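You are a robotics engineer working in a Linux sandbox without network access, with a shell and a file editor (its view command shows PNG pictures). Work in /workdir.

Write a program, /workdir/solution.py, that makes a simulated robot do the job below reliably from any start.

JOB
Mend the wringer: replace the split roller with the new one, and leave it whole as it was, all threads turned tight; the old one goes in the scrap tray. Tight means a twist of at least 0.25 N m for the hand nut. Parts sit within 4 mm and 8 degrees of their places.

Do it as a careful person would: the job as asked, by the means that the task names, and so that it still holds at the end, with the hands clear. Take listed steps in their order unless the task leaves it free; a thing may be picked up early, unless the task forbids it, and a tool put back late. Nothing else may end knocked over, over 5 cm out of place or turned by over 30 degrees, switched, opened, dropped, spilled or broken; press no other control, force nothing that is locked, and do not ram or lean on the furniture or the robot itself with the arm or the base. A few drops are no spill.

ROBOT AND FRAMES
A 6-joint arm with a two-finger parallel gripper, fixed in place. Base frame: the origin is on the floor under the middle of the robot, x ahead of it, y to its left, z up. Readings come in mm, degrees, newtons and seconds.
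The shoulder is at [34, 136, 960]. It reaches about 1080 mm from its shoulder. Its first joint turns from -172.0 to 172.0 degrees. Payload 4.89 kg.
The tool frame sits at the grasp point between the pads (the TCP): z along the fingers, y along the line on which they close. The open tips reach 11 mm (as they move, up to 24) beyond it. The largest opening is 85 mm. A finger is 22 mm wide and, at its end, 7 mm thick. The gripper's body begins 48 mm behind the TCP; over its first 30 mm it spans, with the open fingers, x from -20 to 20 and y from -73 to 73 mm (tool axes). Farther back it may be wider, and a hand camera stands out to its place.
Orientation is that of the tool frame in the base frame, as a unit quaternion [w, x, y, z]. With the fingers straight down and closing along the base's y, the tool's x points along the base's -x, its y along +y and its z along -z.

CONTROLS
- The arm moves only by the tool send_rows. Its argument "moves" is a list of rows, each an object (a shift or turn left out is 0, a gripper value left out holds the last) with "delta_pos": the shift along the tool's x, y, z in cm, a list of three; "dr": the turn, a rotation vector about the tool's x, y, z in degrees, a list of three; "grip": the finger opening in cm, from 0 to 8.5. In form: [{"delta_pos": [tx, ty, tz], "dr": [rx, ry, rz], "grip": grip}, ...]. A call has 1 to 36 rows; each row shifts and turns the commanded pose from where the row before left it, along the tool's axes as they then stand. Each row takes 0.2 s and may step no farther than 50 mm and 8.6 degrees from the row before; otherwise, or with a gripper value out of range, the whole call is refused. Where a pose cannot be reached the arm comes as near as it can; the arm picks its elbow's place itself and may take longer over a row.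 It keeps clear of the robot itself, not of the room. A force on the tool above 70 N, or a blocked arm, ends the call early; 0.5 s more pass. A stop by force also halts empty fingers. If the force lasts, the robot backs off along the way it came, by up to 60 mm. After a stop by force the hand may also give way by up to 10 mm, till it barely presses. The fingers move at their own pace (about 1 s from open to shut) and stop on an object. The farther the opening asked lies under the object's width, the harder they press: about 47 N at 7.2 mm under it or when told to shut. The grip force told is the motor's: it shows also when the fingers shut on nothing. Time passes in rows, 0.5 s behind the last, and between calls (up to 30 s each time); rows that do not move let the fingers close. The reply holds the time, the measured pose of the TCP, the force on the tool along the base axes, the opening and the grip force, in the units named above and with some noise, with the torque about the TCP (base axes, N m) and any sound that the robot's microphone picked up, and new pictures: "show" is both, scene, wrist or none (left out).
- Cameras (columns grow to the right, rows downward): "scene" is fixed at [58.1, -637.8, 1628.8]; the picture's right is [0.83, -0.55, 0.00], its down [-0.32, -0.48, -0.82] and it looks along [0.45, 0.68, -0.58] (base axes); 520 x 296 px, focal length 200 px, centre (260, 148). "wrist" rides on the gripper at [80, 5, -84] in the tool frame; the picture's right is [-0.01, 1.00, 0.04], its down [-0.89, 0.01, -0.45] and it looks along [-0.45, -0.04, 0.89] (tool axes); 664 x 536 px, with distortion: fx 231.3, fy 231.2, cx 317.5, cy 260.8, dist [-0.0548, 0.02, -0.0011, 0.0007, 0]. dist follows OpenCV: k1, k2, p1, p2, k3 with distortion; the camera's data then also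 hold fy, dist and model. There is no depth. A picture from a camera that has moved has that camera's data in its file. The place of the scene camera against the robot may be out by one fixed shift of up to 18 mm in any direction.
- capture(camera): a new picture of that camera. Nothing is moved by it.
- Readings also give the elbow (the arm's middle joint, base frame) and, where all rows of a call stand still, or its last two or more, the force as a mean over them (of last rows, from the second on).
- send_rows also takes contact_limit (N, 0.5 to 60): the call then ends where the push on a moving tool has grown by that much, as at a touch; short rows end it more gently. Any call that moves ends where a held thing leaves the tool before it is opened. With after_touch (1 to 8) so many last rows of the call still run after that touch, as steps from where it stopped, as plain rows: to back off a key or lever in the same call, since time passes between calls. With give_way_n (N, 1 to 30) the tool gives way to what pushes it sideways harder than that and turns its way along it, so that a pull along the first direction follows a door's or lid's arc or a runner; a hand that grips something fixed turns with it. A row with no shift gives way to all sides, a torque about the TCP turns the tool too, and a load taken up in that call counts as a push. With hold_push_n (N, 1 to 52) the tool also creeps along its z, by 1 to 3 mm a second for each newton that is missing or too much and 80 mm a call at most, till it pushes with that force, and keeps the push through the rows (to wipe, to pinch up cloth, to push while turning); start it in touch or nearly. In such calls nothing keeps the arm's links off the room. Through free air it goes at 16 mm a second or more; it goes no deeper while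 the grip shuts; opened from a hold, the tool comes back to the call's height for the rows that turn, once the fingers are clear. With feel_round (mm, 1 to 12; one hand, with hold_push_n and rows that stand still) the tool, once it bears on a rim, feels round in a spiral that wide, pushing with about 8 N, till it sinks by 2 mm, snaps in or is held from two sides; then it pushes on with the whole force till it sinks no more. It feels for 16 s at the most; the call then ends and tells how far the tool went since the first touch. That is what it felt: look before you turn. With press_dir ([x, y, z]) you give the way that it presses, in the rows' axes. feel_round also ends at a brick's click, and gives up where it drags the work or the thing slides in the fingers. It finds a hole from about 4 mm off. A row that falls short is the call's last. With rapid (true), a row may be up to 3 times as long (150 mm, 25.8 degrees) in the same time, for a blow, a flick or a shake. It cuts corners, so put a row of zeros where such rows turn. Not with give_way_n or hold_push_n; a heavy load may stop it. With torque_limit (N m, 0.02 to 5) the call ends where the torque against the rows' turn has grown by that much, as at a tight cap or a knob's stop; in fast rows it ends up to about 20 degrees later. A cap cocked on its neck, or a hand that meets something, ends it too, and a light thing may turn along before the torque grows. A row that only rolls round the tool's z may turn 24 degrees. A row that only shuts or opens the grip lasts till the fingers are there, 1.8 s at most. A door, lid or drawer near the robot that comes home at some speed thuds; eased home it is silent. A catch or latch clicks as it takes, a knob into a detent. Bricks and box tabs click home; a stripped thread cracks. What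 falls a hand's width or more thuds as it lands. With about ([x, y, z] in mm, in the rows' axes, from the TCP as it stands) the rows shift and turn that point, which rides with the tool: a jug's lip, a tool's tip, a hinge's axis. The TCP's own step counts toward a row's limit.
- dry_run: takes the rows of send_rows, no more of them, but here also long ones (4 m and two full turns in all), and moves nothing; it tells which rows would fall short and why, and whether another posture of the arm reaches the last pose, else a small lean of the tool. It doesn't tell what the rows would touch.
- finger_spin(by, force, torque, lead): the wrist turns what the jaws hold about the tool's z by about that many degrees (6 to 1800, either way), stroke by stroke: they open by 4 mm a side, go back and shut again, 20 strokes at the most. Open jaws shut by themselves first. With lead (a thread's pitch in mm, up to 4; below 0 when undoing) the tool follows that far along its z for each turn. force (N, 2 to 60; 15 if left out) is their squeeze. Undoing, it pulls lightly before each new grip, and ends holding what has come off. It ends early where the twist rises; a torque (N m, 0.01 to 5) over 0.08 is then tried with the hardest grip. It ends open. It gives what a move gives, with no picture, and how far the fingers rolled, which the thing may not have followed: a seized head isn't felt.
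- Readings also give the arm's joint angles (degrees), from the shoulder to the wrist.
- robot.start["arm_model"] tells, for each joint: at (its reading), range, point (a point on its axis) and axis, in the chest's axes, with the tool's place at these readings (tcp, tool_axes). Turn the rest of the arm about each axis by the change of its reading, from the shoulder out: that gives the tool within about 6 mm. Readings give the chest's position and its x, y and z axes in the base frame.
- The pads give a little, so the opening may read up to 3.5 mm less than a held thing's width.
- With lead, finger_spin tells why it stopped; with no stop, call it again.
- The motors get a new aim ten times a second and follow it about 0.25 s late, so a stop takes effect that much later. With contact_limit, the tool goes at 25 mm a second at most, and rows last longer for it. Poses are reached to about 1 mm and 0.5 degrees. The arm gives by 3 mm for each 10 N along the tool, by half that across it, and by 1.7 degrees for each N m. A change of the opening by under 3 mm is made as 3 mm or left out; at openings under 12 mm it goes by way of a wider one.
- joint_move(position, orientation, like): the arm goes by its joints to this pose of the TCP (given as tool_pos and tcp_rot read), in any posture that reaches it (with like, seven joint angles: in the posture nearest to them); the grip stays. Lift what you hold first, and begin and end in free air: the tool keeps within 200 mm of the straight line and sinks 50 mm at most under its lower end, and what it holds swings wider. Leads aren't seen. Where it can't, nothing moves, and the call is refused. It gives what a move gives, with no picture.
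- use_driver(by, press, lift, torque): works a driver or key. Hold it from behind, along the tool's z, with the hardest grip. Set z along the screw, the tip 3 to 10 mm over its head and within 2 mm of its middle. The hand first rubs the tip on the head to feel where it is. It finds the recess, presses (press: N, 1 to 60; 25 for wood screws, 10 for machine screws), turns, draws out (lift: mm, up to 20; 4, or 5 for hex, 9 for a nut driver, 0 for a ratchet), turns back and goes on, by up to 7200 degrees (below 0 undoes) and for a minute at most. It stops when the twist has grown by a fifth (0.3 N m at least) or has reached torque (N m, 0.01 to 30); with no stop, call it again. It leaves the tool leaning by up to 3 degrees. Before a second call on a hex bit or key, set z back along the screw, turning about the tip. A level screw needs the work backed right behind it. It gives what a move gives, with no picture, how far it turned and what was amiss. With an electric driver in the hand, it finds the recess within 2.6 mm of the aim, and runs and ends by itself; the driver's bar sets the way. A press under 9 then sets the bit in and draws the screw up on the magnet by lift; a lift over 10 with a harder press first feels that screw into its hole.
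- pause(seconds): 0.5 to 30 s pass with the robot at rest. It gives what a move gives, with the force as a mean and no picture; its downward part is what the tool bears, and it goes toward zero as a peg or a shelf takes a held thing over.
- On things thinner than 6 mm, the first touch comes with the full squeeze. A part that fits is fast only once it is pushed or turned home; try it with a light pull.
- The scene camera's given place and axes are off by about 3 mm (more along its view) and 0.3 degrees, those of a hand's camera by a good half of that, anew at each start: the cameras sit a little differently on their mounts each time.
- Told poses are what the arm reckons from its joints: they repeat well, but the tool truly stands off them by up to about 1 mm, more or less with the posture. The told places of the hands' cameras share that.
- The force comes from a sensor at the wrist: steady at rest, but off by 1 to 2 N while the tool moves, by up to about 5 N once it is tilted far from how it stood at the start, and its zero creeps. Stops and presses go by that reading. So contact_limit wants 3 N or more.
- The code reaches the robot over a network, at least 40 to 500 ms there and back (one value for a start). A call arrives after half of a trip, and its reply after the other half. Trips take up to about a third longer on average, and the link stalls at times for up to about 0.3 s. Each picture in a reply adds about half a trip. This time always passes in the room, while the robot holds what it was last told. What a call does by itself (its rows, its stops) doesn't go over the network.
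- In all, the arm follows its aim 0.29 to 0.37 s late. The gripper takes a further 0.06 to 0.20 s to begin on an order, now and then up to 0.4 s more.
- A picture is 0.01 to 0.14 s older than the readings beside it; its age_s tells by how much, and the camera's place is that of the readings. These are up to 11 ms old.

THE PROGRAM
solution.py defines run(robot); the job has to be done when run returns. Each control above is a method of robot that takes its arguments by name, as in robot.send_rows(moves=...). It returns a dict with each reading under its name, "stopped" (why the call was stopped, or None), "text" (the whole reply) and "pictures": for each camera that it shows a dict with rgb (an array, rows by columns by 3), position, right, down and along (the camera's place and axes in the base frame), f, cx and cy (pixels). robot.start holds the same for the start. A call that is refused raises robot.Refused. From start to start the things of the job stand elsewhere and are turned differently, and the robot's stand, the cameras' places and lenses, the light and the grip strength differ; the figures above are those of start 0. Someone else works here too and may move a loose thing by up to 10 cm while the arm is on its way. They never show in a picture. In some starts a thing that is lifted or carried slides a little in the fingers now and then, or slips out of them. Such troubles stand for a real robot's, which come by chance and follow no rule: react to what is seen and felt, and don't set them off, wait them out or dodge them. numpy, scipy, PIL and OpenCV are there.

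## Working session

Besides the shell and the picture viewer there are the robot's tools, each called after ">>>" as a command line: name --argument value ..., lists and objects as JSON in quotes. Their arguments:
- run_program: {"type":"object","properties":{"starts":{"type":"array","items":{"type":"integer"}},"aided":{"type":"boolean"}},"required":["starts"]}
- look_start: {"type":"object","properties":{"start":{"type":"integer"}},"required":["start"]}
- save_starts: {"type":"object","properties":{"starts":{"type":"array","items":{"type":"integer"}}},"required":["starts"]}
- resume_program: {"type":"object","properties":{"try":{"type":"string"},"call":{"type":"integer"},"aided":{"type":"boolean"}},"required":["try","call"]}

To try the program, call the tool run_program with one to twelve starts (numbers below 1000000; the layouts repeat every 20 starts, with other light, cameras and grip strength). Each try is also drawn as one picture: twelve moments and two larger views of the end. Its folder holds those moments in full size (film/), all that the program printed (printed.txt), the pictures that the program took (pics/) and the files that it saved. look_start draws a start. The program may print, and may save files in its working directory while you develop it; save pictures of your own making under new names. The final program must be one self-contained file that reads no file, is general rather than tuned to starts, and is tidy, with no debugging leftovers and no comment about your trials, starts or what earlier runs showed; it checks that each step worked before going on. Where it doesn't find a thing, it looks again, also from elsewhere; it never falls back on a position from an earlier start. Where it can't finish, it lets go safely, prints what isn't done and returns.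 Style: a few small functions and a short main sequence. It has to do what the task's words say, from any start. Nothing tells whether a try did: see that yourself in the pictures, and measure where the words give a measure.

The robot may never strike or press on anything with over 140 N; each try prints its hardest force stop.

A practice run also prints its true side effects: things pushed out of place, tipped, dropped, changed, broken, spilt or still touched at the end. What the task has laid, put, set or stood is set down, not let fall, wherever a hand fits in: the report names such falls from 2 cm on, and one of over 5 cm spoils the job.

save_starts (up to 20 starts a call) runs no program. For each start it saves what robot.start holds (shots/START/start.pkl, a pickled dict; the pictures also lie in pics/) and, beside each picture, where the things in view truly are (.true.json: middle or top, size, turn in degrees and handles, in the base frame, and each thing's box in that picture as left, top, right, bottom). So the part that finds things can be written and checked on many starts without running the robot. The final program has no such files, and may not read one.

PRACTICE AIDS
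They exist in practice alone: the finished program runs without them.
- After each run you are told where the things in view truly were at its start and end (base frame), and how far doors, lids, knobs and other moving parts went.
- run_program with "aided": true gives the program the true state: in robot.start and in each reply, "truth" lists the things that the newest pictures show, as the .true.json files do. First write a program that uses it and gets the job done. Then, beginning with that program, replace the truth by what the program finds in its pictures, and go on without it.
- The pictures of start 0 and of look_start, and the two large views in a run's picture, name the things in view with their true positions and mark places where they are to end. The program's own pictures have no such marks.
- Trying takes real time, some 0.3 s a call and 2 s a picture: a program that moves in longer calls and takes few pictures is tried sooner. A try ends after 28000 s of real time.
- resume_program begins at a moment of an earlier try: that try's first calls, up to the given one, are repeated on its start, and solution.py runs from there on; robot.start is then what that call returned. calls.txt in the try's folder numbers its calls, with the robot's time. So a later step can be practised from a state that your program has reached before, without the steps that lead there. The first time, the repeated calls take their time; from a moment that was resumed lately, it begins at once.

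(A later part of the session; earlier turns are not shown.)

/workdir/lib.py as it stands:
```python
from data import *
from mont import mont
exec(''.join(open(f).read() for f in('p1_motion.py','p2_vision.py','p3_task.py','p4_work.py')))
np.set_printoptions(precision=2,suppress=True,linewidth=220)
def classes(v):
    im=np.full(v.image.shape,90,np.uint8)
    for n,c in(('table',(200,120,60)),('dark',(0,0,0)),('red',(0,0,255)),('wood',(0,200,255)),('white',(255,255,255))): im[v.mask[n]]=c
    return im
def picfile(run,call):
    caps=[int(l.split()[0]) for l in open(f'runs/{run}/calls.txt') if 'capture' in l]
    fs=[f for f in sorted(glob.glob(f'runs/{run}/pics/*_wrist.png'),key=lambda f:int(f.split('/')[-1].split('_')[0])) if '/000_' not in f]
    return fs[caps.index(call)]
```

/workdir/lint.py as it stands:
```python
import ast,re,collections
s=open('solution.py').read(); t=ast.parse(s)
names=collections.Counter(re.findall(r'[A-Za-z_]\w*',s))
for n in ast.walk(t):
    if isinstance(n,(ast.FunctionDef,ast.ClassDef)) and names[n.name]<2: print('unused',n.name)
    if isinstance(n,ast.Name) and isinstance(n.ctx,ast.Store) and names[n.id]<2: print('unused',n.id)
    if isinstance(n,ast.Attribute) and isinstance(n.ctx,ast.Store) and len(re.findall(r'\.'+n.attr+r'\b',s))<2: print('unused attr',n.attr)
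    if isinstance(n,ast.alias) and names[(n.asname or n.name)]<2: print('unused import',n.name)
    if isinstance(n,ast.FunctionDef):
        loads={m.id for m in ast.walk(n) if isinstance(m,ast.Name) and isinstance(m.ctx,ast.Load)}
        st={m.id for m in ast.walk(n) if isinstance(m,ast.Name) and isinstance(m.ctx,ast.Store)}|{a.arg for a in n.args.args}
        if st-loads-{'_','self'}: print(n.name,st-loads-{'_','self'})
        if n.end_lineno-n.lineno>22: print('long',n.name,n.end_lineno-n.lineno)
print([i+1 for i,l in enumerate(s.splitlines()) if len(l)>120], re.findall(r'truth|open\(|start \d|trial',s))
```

View /workdir/v/a.png

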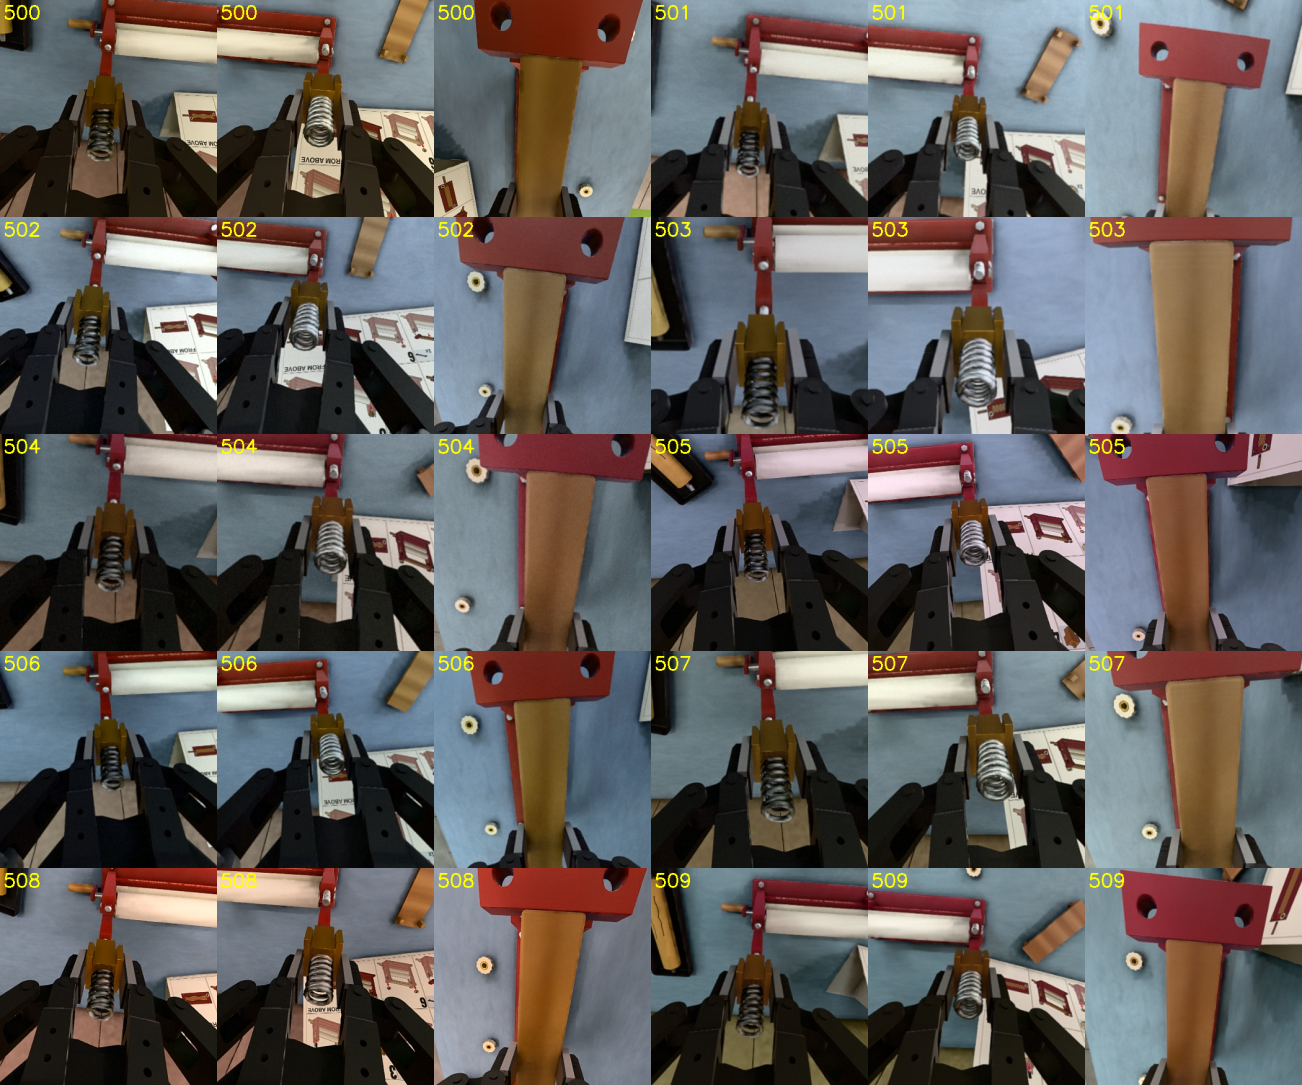

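>>> run_program --starts '[510,511,512,513,514,515,516,517,518,519]'

```text
start 510: the program ran to its end; ended at 923 s after 368 calls; force stops 0; side effects: none; picture: runs/037_start510/film.png
truly, at the start (base frame, mm): new roller middle [826.0, -265.0, 803.0], turned -54.0 degrees; bearing block middle [580.0, -539.0, 941.0], turned -139.0 degrees; bearing block middle [366.0, -721.0, 941.0], turned -139.0 degrees; pressure spring middle [366.0, -721.0, 974.0], turned -139.0 degrees; top bar middle [473.0, -630.0, 1002.0], turned -139.0 degrees; hand nut middle [561.0, -517.0, 1024.0], turned 95.0 degrees; split roller middle [473.0, -630.0, 908.0], turned -139.0 degrees; wring scrap top [73.0, -853.0, 784.0], turned -141.0 degrees
truly, at the end (base frame, mm): new roller middle [472.0, -632.0, 908.0], turned -139.0 degrees; bearing block middle [580.0, -539.0, 941.0], turned -139.0 degrees; bearing block middle [366.0, -722.0, 941.0], turned -139.0 degrees; top bar middle [472.0, -630.0, 1002.0], turned -140.0 degrees; hand nut middle [384.0, -743.0, 1023.0], turned -144.0 degrees; split roller middle [77.0, -855.0, 808.0], turned -51.0 degrees; wring scrap top [73.0, -853.0, 784.0], turned -141.0 degrees; wringer crank middle [462.0, -639.0, 858.0], turned to 0.0 degrees (shut 0.0, open 360.0)
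truly, parts that move: wringer crank turns from 0 (shut) to 360 (open) degrees: 0 at the start, 0 to 0 on the way, 0 at the end
The wringer is mended.

start 511: the program ran to its end; ended at 940 s after 375 calls; force stops 0; side effects: none; picture: runs/037_start511/film.png
truly, at the start (base frame, mm): new roller middle [700.0, -42.0, 735.0], turned -174.0 degrees; bearing block middle [712.0, -112.0, 847.0], turned -103.0 degrees; pressure spring middle [712.0, -112.0, 874.0], turned -103.0 degrees; bearing block middle [660.0, -335.0, 847.0], turned -103.0 degrees; pressure spring middle [660.0, -335.0, 874.0], turned -103.0 degrees; top bar middle [686.0, -224.0, 897.0], turned -103.0 degrees; hand nut middle [689.0, -107.0, 914.0], turned -103.0 degrees; hand nut middle [682.0, -340.0, 915.0], turned 140.0 degrees; split roller middle [686.0, -224.0, 820.0], turned -103.0 degrees; wring scrap top [557.0, -540.0, 719.0], turned -123.0 degrees
truly, at the end (base frame, mm): new roller middle [686.0, -225.0, 820.0], turned -103.0 degrees; bearing block middle [660.0, -336.0, 847.0], turned -103.0 degrees; pressure spring middle [660.0, -336.0, 874.0], turned -103.0 degrees; top bar middle [687.0, -224.0, 897.0], turned -103.0 degrees; hand nut middle [689.0, -107.0, 914.0], turned -35.0 degrees; hand nut middle [682.0, -340.0, 914.0], turned -86.0 degrees; split roller middle [553.0, -555.0, 738.0], turned -33.0 degrees; wring scrap top [557.0, -540.0, 719.0], turned -123.0 degrees; wringer crank middle [683.0, -235.0, 779.0], turned to 0.0 degrees (shut 0.0, open 360.0); scrap tray middle [557.0, -540.0, 729.0], turned -123.0 degrees
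truly, parts that move: wringer crank turns from 0 (shut) to 360 (open) degrees: 0 at the start, 0 to 0 on the way, 0 at the end
Trouble: something is in the way of the new roller
The wringer is mended.

start 512: the program ran to its end; ended at 1030 s after 360 calls; force stops 0; side effects: none; picture: runs/037_start512/film.png
truly, at the start (base frame, mm): new roller middle [737.0, -212.0, 792.0], turned -57.0 degrees; bearing block middle [706.0, -290.0, 910.0], turned -128.0 degrees; bearing block middle [558.0, -479.0, 910.0], turned -128.0 degrees; pressure spring middle [558.0, -479.0, 938.0], turned -128.0 degrees; top bar middle [632.0, -384.0, 963.0], turned -128.0 degrees; hand nut middle [688.0, -275.0, 982.0], turned 36.0 degrees; hand nut middle [577.0, -494.0, 981.0], turned -128.0 degrees; split roller middle [632.0, -384.0, 882.0], turned -128.0 degrees; wring scrap top [426.0, -658.0, 776.0], turned -150.0 degrees
truly, at the end (base frame, mm): new roller middle [632.0, -386.0, 882.0], turned -128.0 degrees; bearing block middle [558.0, -479.0, 910.0], turned -128.0 degrees; top bar middle [633.0, -384.0, 963.0], turned -128.0 degrees; hand nut middle [688.0, -275.0, 981.0], turned 11.0 degrees; hand nut middle [577.0, -494.0, 981.0], turned -133.0 degrees; split roller middle [428.0, -662.0, 796.0], turned -60.0 degrees; wring scrap top [426.0, -658.0, 776.0], turned -150.0 degrees; wringer crank middle [625.0, -394.0, 839.0], turned to 0.0 degrees (shut 0.0, open 360.0); scrap tray middle [426.0, -658.0, 787.0], turned -150.0 degrees
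truly, parts that move: wringer crank turns from 0 (shut) to 360 (open) degrees: 0 at the start, 0 to 0 on the way, 0 at the end
The wringer is mended.

start 513: the program ran to its end; ended at 1240 s after 450 calls; force stops 0; side effects: wring nut1 on the floor; picture: runs/037_start513/film.png
truly, at the start (base frame, mm): new roller middle [874.0, -149.0, 822.0], turned -26.0 degrees; bearing block middle [616.0, -530.0, 945.0], turned -128.0 degrees; pressure spring middle [616.0, -530.0, 977.0], turned -128.0 degrees; top bar middle [699.0, -424.0, 1004.0], turned -128.0 degrees; hand nut middle [761.0, -301.0, 1024.0], turned -128.0 degrees; hand nut middle [637.0, -547.0, 1024.0], turned -128.0 degrees; split roller middle [699.0, -424.0, 914.0], turned -128.0 degrees; wring scrap top [558.0, -717.0, 795.0], turned -136.0 degrees
truly, at the end (base frame, mm): new roller middle [699.0, -424.0, 914.0], turned -128.0 degrees; bearing block middle [616.0, -530.0, 945.0], turned -128.0 degrees; pressure spring middle [616.0, -530.0, 977.0], turned -128.0 degrees; top bar middle [698.0, -425.0, 1004.0], turned -128.0 degrees; hand nut middle [681.0, -246.0, 801.0], turned 37.0 degrees; split roller middle [561.0, -720.0, 818.0], turned -46.0 degrees; wring scrap top [559.0, -717.0, 795.0], turned -136.0 degrees; scrap tray middle [559.0, -717.0, 807.0], turned -136.0 degrees
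truly, parts that move: wringer crank turns from 0 (shut) to 360 (open) degrees: 0 at the start, 0 to 0 on the way, 0 at the end
Trouble: a move was stopped (stopped in row 7: the held thing left the tool; the commanded pose is now the measured one)
Trouble: the hand nut was not found
Trouble: the hand nut was not found
Trouble: the hand nut was not found
Trouble: the hand nut was not found
Trouble: the hand nut was not found
Stopped, as the hand nut could not be dealt with. Not done: put in the hand nut, put in the hand nut, tighten the hand nut, tighten the hand nut.

start 514: the program ran to its end; ended at 985 s after 423 calls; force stops 0; side effects: none; picture: runs/037_start514/film.png
truly, at the start (base frame, mm): new roller middle [689.0, -399.0, 700.0], turned 148.0 degrees; bearing block middle [601.0, -463.0, 804.0], turned -139.0 degrees; bearing block middle [441.0, -605.0, 804.0], turned -139.0 degrees; pressure spring middle [441.0, -605.0, 830.0], turned -139.0 degrees; top bar middle [521.0, -534.0, 851.0], turned -139.0 degrees; hand nut middle [587.0, -447.0, 867.0], turned -139.0 degrees; hand nut middle [455.0, -621.0, 869.0], turned -155.0 degrees; split roller middle [521.0, -534.0, 780.0], turned -139.0 degrees; wring scrap top [375.0, -759.0, 685.0], turned -129.0 degrees; wringer crank middle [513.0, -541.0, 741.0], turned to 0.0 degrees (shut 0.0, open 360.0)
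truly, at the end (base frame, mm): new roller middle [520.0, -536.0, 780.0], turned 41.0 degrees; bearing block middle [601.0, -464.0, 804.0], turned -138.0 degrees; bearing block middle [440.0, -606.0, 804.0], turned -139.0 degrees; pressure spring middle [440.0, -606.0, 830.0], turned -139.0 degrees; top bar middle [522.0, -535.0, 851.0], turned -139.0 degrees; hand nut middle [587.0, -447.0, 867.0], turned -42.0 degrees; hand nut middle [455.0, -621.0, 867.0], turned 135.0 degrees; split roller middle [369.0, -773.0, 703.0], turned -39.0 degrees; wring scrap top [375.0, -759.0, 685.0], turned -129.0 degrees; wringer crank middle [513.0, -541.0, 741.0], turned to 0.0 degrees (shut 0.0, open 360.0); scrap tray middle [375.0, -759.0, 694.0], turned -129.0 degrees
truly, parts that move: wringer crank turns from 0 (shut) to 360 (open) degrees: 0 at the start, 0 to 0 on the way, 0 at the end
Trouble: the hand nut did not come to rest
The wringer is mended.

start 515: the program ran to its end; ended at 969 s after 377 calls; force stops 0; side effects: none; picture: runs/037_start515/film.png
truly, at the start (base frame, mm): new roller middle [721.0, 110.0, 784.0], turned -154.0 degrees; bearing block middle [786.0, 58.0, 913.0], turned -87.0 degrees; bearing block middle [801.0, -206.0, 913.0], turned -87.0 degrees; top bar middle [793.0, -74.0, 971.0], turned -87.0 degrees; hand nut middle [759.0, 57.0, 992.0], turned -136.0 degrees; hand nut middle [827.0, -204.0, 993.0], turned -56.0 degrees; split roller middle [793.0, -74.0, 882.0], turned -87.0 degrees; wring scrap top [742.0, -508.0, 766.0], turned -65.0 degrees
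truly, at the end (base frame, mm): new roller middle [794.0, -75.0, 882.0], turned -87.0 degrees; bearing block middle [785.0, 59.0, 913.0], turned -87.0 degrees; bearing block middle [801.0, -206.0, 913.0], turned -87.0 degrees; pressure spring middle [802.0, -206.0, 944.0], turned -87.0 degrees; top bar middle [794.0, -73.0, 971.0], turned -87.0 degrees; hand nut middle [759.0, 57.0, 991.0], turned 161.0 degrees; hand nut middle [827.0, -204.0, 991.0], turned -40.0 degrees; split roller middle [748.0, -500.0, 788.0], turned 25.0 degrees; wring scrap top [742.0, -508.0, 766.0], turned -65.0 degrees; wringer crank middle [794.0, -87.0, 835.0], turned to 0.0 degrees (shut 0.0, open 360.0)
truly, parts that move: wringer crank turns from 0 (shut) to 360 (open) degrees: 0 at the start, 0 to 0 on the way, 0 at the end
Trouble: something is in the way of the top bar
The wringer is mended.

start 516: the program ran to its end; ended at 1178 s after 455 calls; force stops 0; side effects: none; picture: runs/037_start516/film.png
truly, at the start (base frame, mm): new roller middle [851.0, -469.0, 719.0], turned -42.0 degrees; bearing block middle [560.0, -659.0, 828.0], turned -149.0 degrees; pressure spring middle [560.0, -659.0, 854.0], turned -149.0 degrees; top bar middle [464.0, -716.0, 877.0], turned -149.0 degrees; split roller middle [464.0, -716.0, 802.0], turned -149.0 degrees; wring scrap top [184.0, -915.0, 704.0], turned -135.0 degrees
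truly, at the end (base frame, mm): new roller middle [464.0, -717.0, 802.0], turned -149.0 degrees; bearing block middle [369.0, -774.0, 828.0], turned -149.0 degrees; pressure spring middle [369.0, -774.0, 854.0], turned -149.0 degrees; top bar middle [465.0, -716.0, 877.0], turned -149.0 degrees; hand nut middle [548.0, -640.0, 893.0], turned 60.0 degrees; hand nut middle [381.0, -792.0, 893.0], turned 113.0 degrees; split roller middle [191.0, -899.0, 723.0], turned 135.0 degrees; wring scrap top [185.0, -915.0, 704.0], turned -135.0 degrees; wringer crank middle [455.0, -722.0, 762.0], turned to 0.0 degrees (shut 0.0, open 360.0); scrap tray middle [185.0, -915.0, 714.0], turned -135.0 degrees
truly, parts that move: wringer crank turns from 0 (shut) to 360 (open) degrees: 0 at the start, 0 to 0 on the way, 0 at the end
Trouble: the new roller did not go into its place
The wringer is mended.

start 517: the program ran to its end; ended at 998 s after 405 calls; force stops 0; side effects: none; picture: runs/037_start517/film.png
truly, at the start (base frame, mm): new roller middle [338.0, -503.0, 737.0], turned -145.0 degrees; bearing block middle [543.0, -506.0, 854.0], turned -149.0 degrees; pressure spring middle [543.0, -506.0, 882.0], turned -149.0 degrees; top bar middle [441.0, -567.0, 906.0], turned -149.0 degrees; hand nut middle [531.0, -485.0, 926.0], turned -128.0 degrees; split roller middle [441.0, -567.0, 826.0], turned -149.0 degrees; wring scrap top [133.0, -716.0, 721.0], turned -178.0 degrees
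truly, at the end (base frame, mm): new roller middle [439.0, -567.0, 826.0], turned -149.0 degrees; bearing block middle [338.0, -627.0, 854.0], turned -149.0 degrees; top bar middle [442.0, -567.0, 906.0], turned -149.0 degrees; hand nut middle [350.0, -648.0, 924.0], turned 58.0 degrees; split roller middle [134.0, -722.0, 741.0], turned -88.0 degrees; wring scrap top [133.0, -716.0, 721.0], turned -178.0 degrees; wringer crank middle [430.0, -573.0, 784.0], turned to 0.0 degrees (shut 0.0, open 360.0); scrap tray middle [133.0, -716.0, 732.0], turned -178.0 degrees
truly, parts that move: wringer crank turns from 0 (shut) to 360 (open) degrees: 0 at the start, 0 to 0 on the way, 0 at the end
The wringer is mended.

start 518: the program ran to its end; ended at 1084 s after 382 calls; force stops 0; side effects: none; picture: runs/037_start518/film.png
truly, at the start (base frame, mm): new roller middle [830.0, 175.0, 822.0], turned 9.0 degrees; bearing block middle [808.0, -10.0, 947.0], turned -99.0 degrees; bearing block middle [765.0, -280.0, 947.0], turned -99.0 degrees; top bar middle [787.0, -145.0, 1007.0], turned -99.0 degrees; hand nut middle [781.0, -6.0, 1028.0], turned 60.0 degrees; hand nut middle [792.0, -284.0, 1028.0], turned 150.0 degrees; split roller middle [787.0, -145.0, 916.0], turned -99.0 degrees; wring scrap top [778.0, -584.0, 795.0], turned -103.0 degrees
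truly, at the end (base frame, mm): new roller middle [786.0, -147.0, 916.0], turned -99.0 degrees; bearing block middle [809.0, -10.0, 947.0], turned -100.0 degrees; bearing block middle [764.0, -281.0, 947.0], turned -99.0 degrees; top bar middle [788.0, -145.0, 1007.0], turned -99.0 degrees; hand nut middle [781.0, -6.0, 1027.0], turned 73.0 degrees; hand nut middle [792.0, -284.0, 1027.0], turned -144.0 degrees; split roller middle [785.0, -582.0, 818.0], turned -13.0 degrees; wring scrap top [778.0, -584.0, 795.0], turned -103.0 degrees; wringer crank middle [784.0, -159.0, 867.0], turned to 0.0 degrees (shut 0.0, open 360.0)
truly, parts that move: wringer crank turns from 0 (shut) to 360 (open) degrees: 0 at the start, 0 to 0 on the way, 0 at the end
The wringer is mended.

start 519: the program ran to its end; ended at 888 s after 352 calls; force stops 0; side effects: none; picture: runs/037_start519/film.png
truly, at the start (base frame, mm): new roller middle [906.0, -176.0, 706.0], turned 126.0 degrees; bearing block middle [743.0, -470.0, 819.0], turned -134.0 degrees; bearing block middle [583.0, -638.0, 819.0], turned -134.0 degrees; pressure spring middle [583.0, -638.0, 847.0], turned -134.0 degrees; top bar middle [663.0, -554.0, 870.0], turned -134.0 degrees; hand nut middle [726.0, -454.0, 888.0], turned 70.0 degrees; hand nut middle [600.0, -654.0, 887.0], turned -134.0 degrees; split roller middle [663.0, -554.0, 792.0], turned -134.0 degrees; wring scrap top [413.0, -723.0, 690.0], turned -156.0 degrees
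truly, at the end (base frame, mm): new roller middle [662.0, -555.0, 792.0], turned 46.0 degrees; bearing block middle [582.0, -638.0, 819.0], turned -134.0 degrees; pressure spring middle [582.0, -639.0, 847.0], turned -134.0 degrees; top bar middle [663.0, -554.0, 870.0], turned -134.0 degrees; hand nut middle [726.0, -454.0, 887.0], turned 15.0 degrees; hand nut middle [600.0, -654.0, 887.0], turned -111.0 degrees; split roller middle [402.0, -732.0, 710.0], turned -66.0 degrees; wring scrap top [413.0, -723.0, 690.0], turned -156.0 degrees; wringer crank middle [655.0, -562.0, 751.0], turned to 0.0 degrees (shut 0.0, open 360.0); scrap tray middle [413.0, -723.0, 700.0], turned -156.0 degrees
truly, parts that move: wringer crank turns from 0 (shut) to 360 (open) degrees: 0 at the start, 0 to 0 on the way, 0 at the end
The wringer is mended.
```

```bash
cd /workdir && cmp solution.py bak4/solution.py && echo same && wc -l solution.py && python3 lint.py; cat springs.py; ls; ls -d */037* 2>/dev/null; grep -n -i -E "open\(|imwrite|truth|pickle|start [0-9]|debug" solution.py | head
```

```text
same
1312 solution.py
long rough_wringer 27
unused __post_init__
[] []
from lib import *
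import sys
ims=[]
for d in sorted(glob.glob(f'runs/{sys.argv[1]}_*')):
    fs=sorted(glob.glob(d+'/pics/*_wrist.png'),key=lambda f:int(f.split('/')[-1].split('_')[0]))
    for i in (-13,-10,-7):
        im=cv2.imread(fs[i])[(0 if i==-7 else 150):(350 if i==-7 else 500),160:510].copy(); cv2.putText(im,d[-3:],(5,30),0,1,(0,255,255),2); ims.append(im)
mont(ims,'v/a.png',6,0.62)
__pycache__
bak1
bak2
bak3
bak4
base.py
build.sh
d2.py
data.py
dbg.py
dump.py
e1.py
ed.py
lens.pkl
lens.py
lens2.py
lib.py
lint.py
m.png
mkres.py
mont.py
p1_motion.py
p2_vision.py
p3_old.py
p3_task.py
p4_old.py
p4_work.py
pics
plans.py
runs
sh.rc
shots
solution.py
springs.py
start0
stats.py
t1.py
t10.py
t11.py
t12.py
t13.py
t2.py
t3.py
t4.py
t5.py
t6.py
t7.py
t8.py
t9.py
tries.py
twist.py
v
x1.py
x2.py
x3.py
xp.py
runs/037_start510
runs/037_start511
runs/037_start512
runs/037_start513
runs/037_start514
runs/037_start515
runs/037_start516
runs/037_start517
runs/037_start518
runs/037_start519
```

```bash
cd /workdir && python3 springs.py 037 && ls -la v/a.png
```

```text
-rw-r--r-- 1 agent agent 2117929 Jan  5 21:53 v/a.png
```

View /workdir/v/a.png

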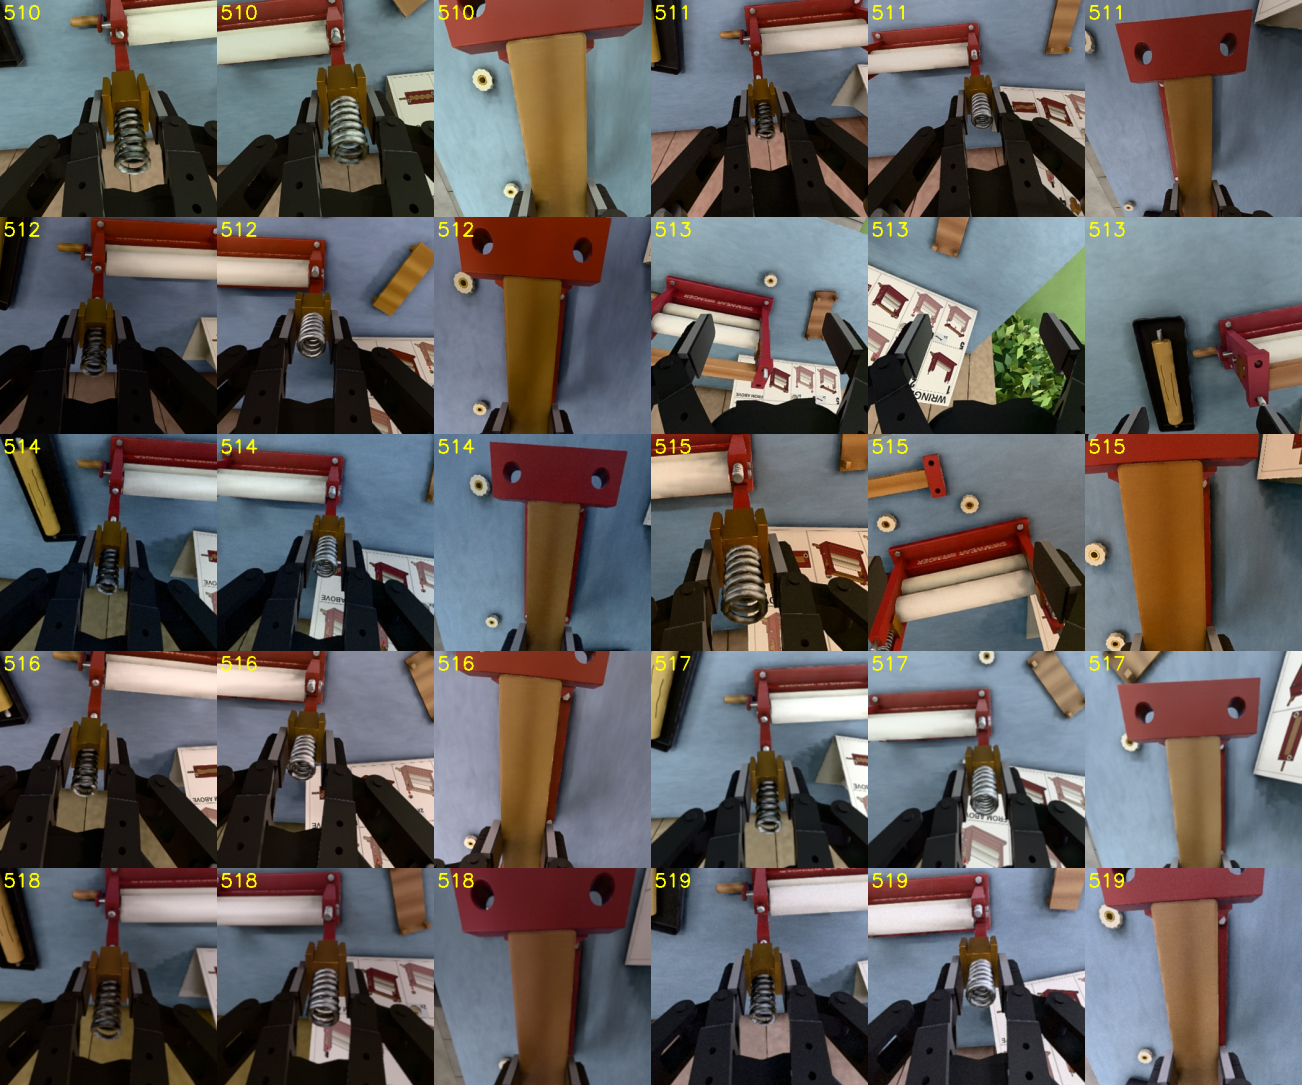

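```bash
cd /workdir && for d in runs/036_* runs/037_*; do echo "== $d"; cat $d/printed.txt | tail -6; done; ls runs/037_start510
```

```text
== runs/036_start500
The wringer is mended.
== runs/036_start501
The wringer is mended.
== runs/036_start502
The wringer is mended.
== runs/036_start503
The wringer is mended.
== runs/036_start504
The wringer is mended.
== runs/036_start505
The wringer is mended.
== runs/036_start506
The wringer is mended.
== runs/036_start507
The wringer is mended.
== runs/036_start508
The wringer is mended.
== runs/036_start509
Trouble: a move was stopped (stopped in row 5: the held thing left the tool; the commanded pose is now the measured one)
Trouble: a move was stopped (out of reach)
Trouble: the split roller is no longer where it was seen
The wringer is mended.
== runs/037_start510
The wringer is mended.
== runs/037_start511
Trouble: something is in the way of the new roller
The wringer is mended.
== runs/037_start512
The wringer is mended.
== runs/037_start513
Trouble: the hand nut was not found
Trouble: the hand nut was not found
Trouble: the hand nut was not found
Trouble: the hand nut was not found
Trouble: the hand nut was not found
Stopped, as the hand nut could not be dealt with. Not done: put in the hand nut, put in the hand nut, tighten the hand nut, tighten the hand nut.
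== runs/037_start514
Trouble: the hand nut did not come to rest
The wringer is mended.
== runs/037_start515
Trouble: something is in the way of the top bar
The wringer is mended.
== runs/037_start516
Trouble: the new roller did not go into its place
The wringer is mended.
== runs/037_start517
The wringer is mended.
== runs/037_start518
The wringer is mended.
== runs/037_start519
The wringer is mended.
calls.txt
film
film.png
pics
printed.txt
solution.py
```

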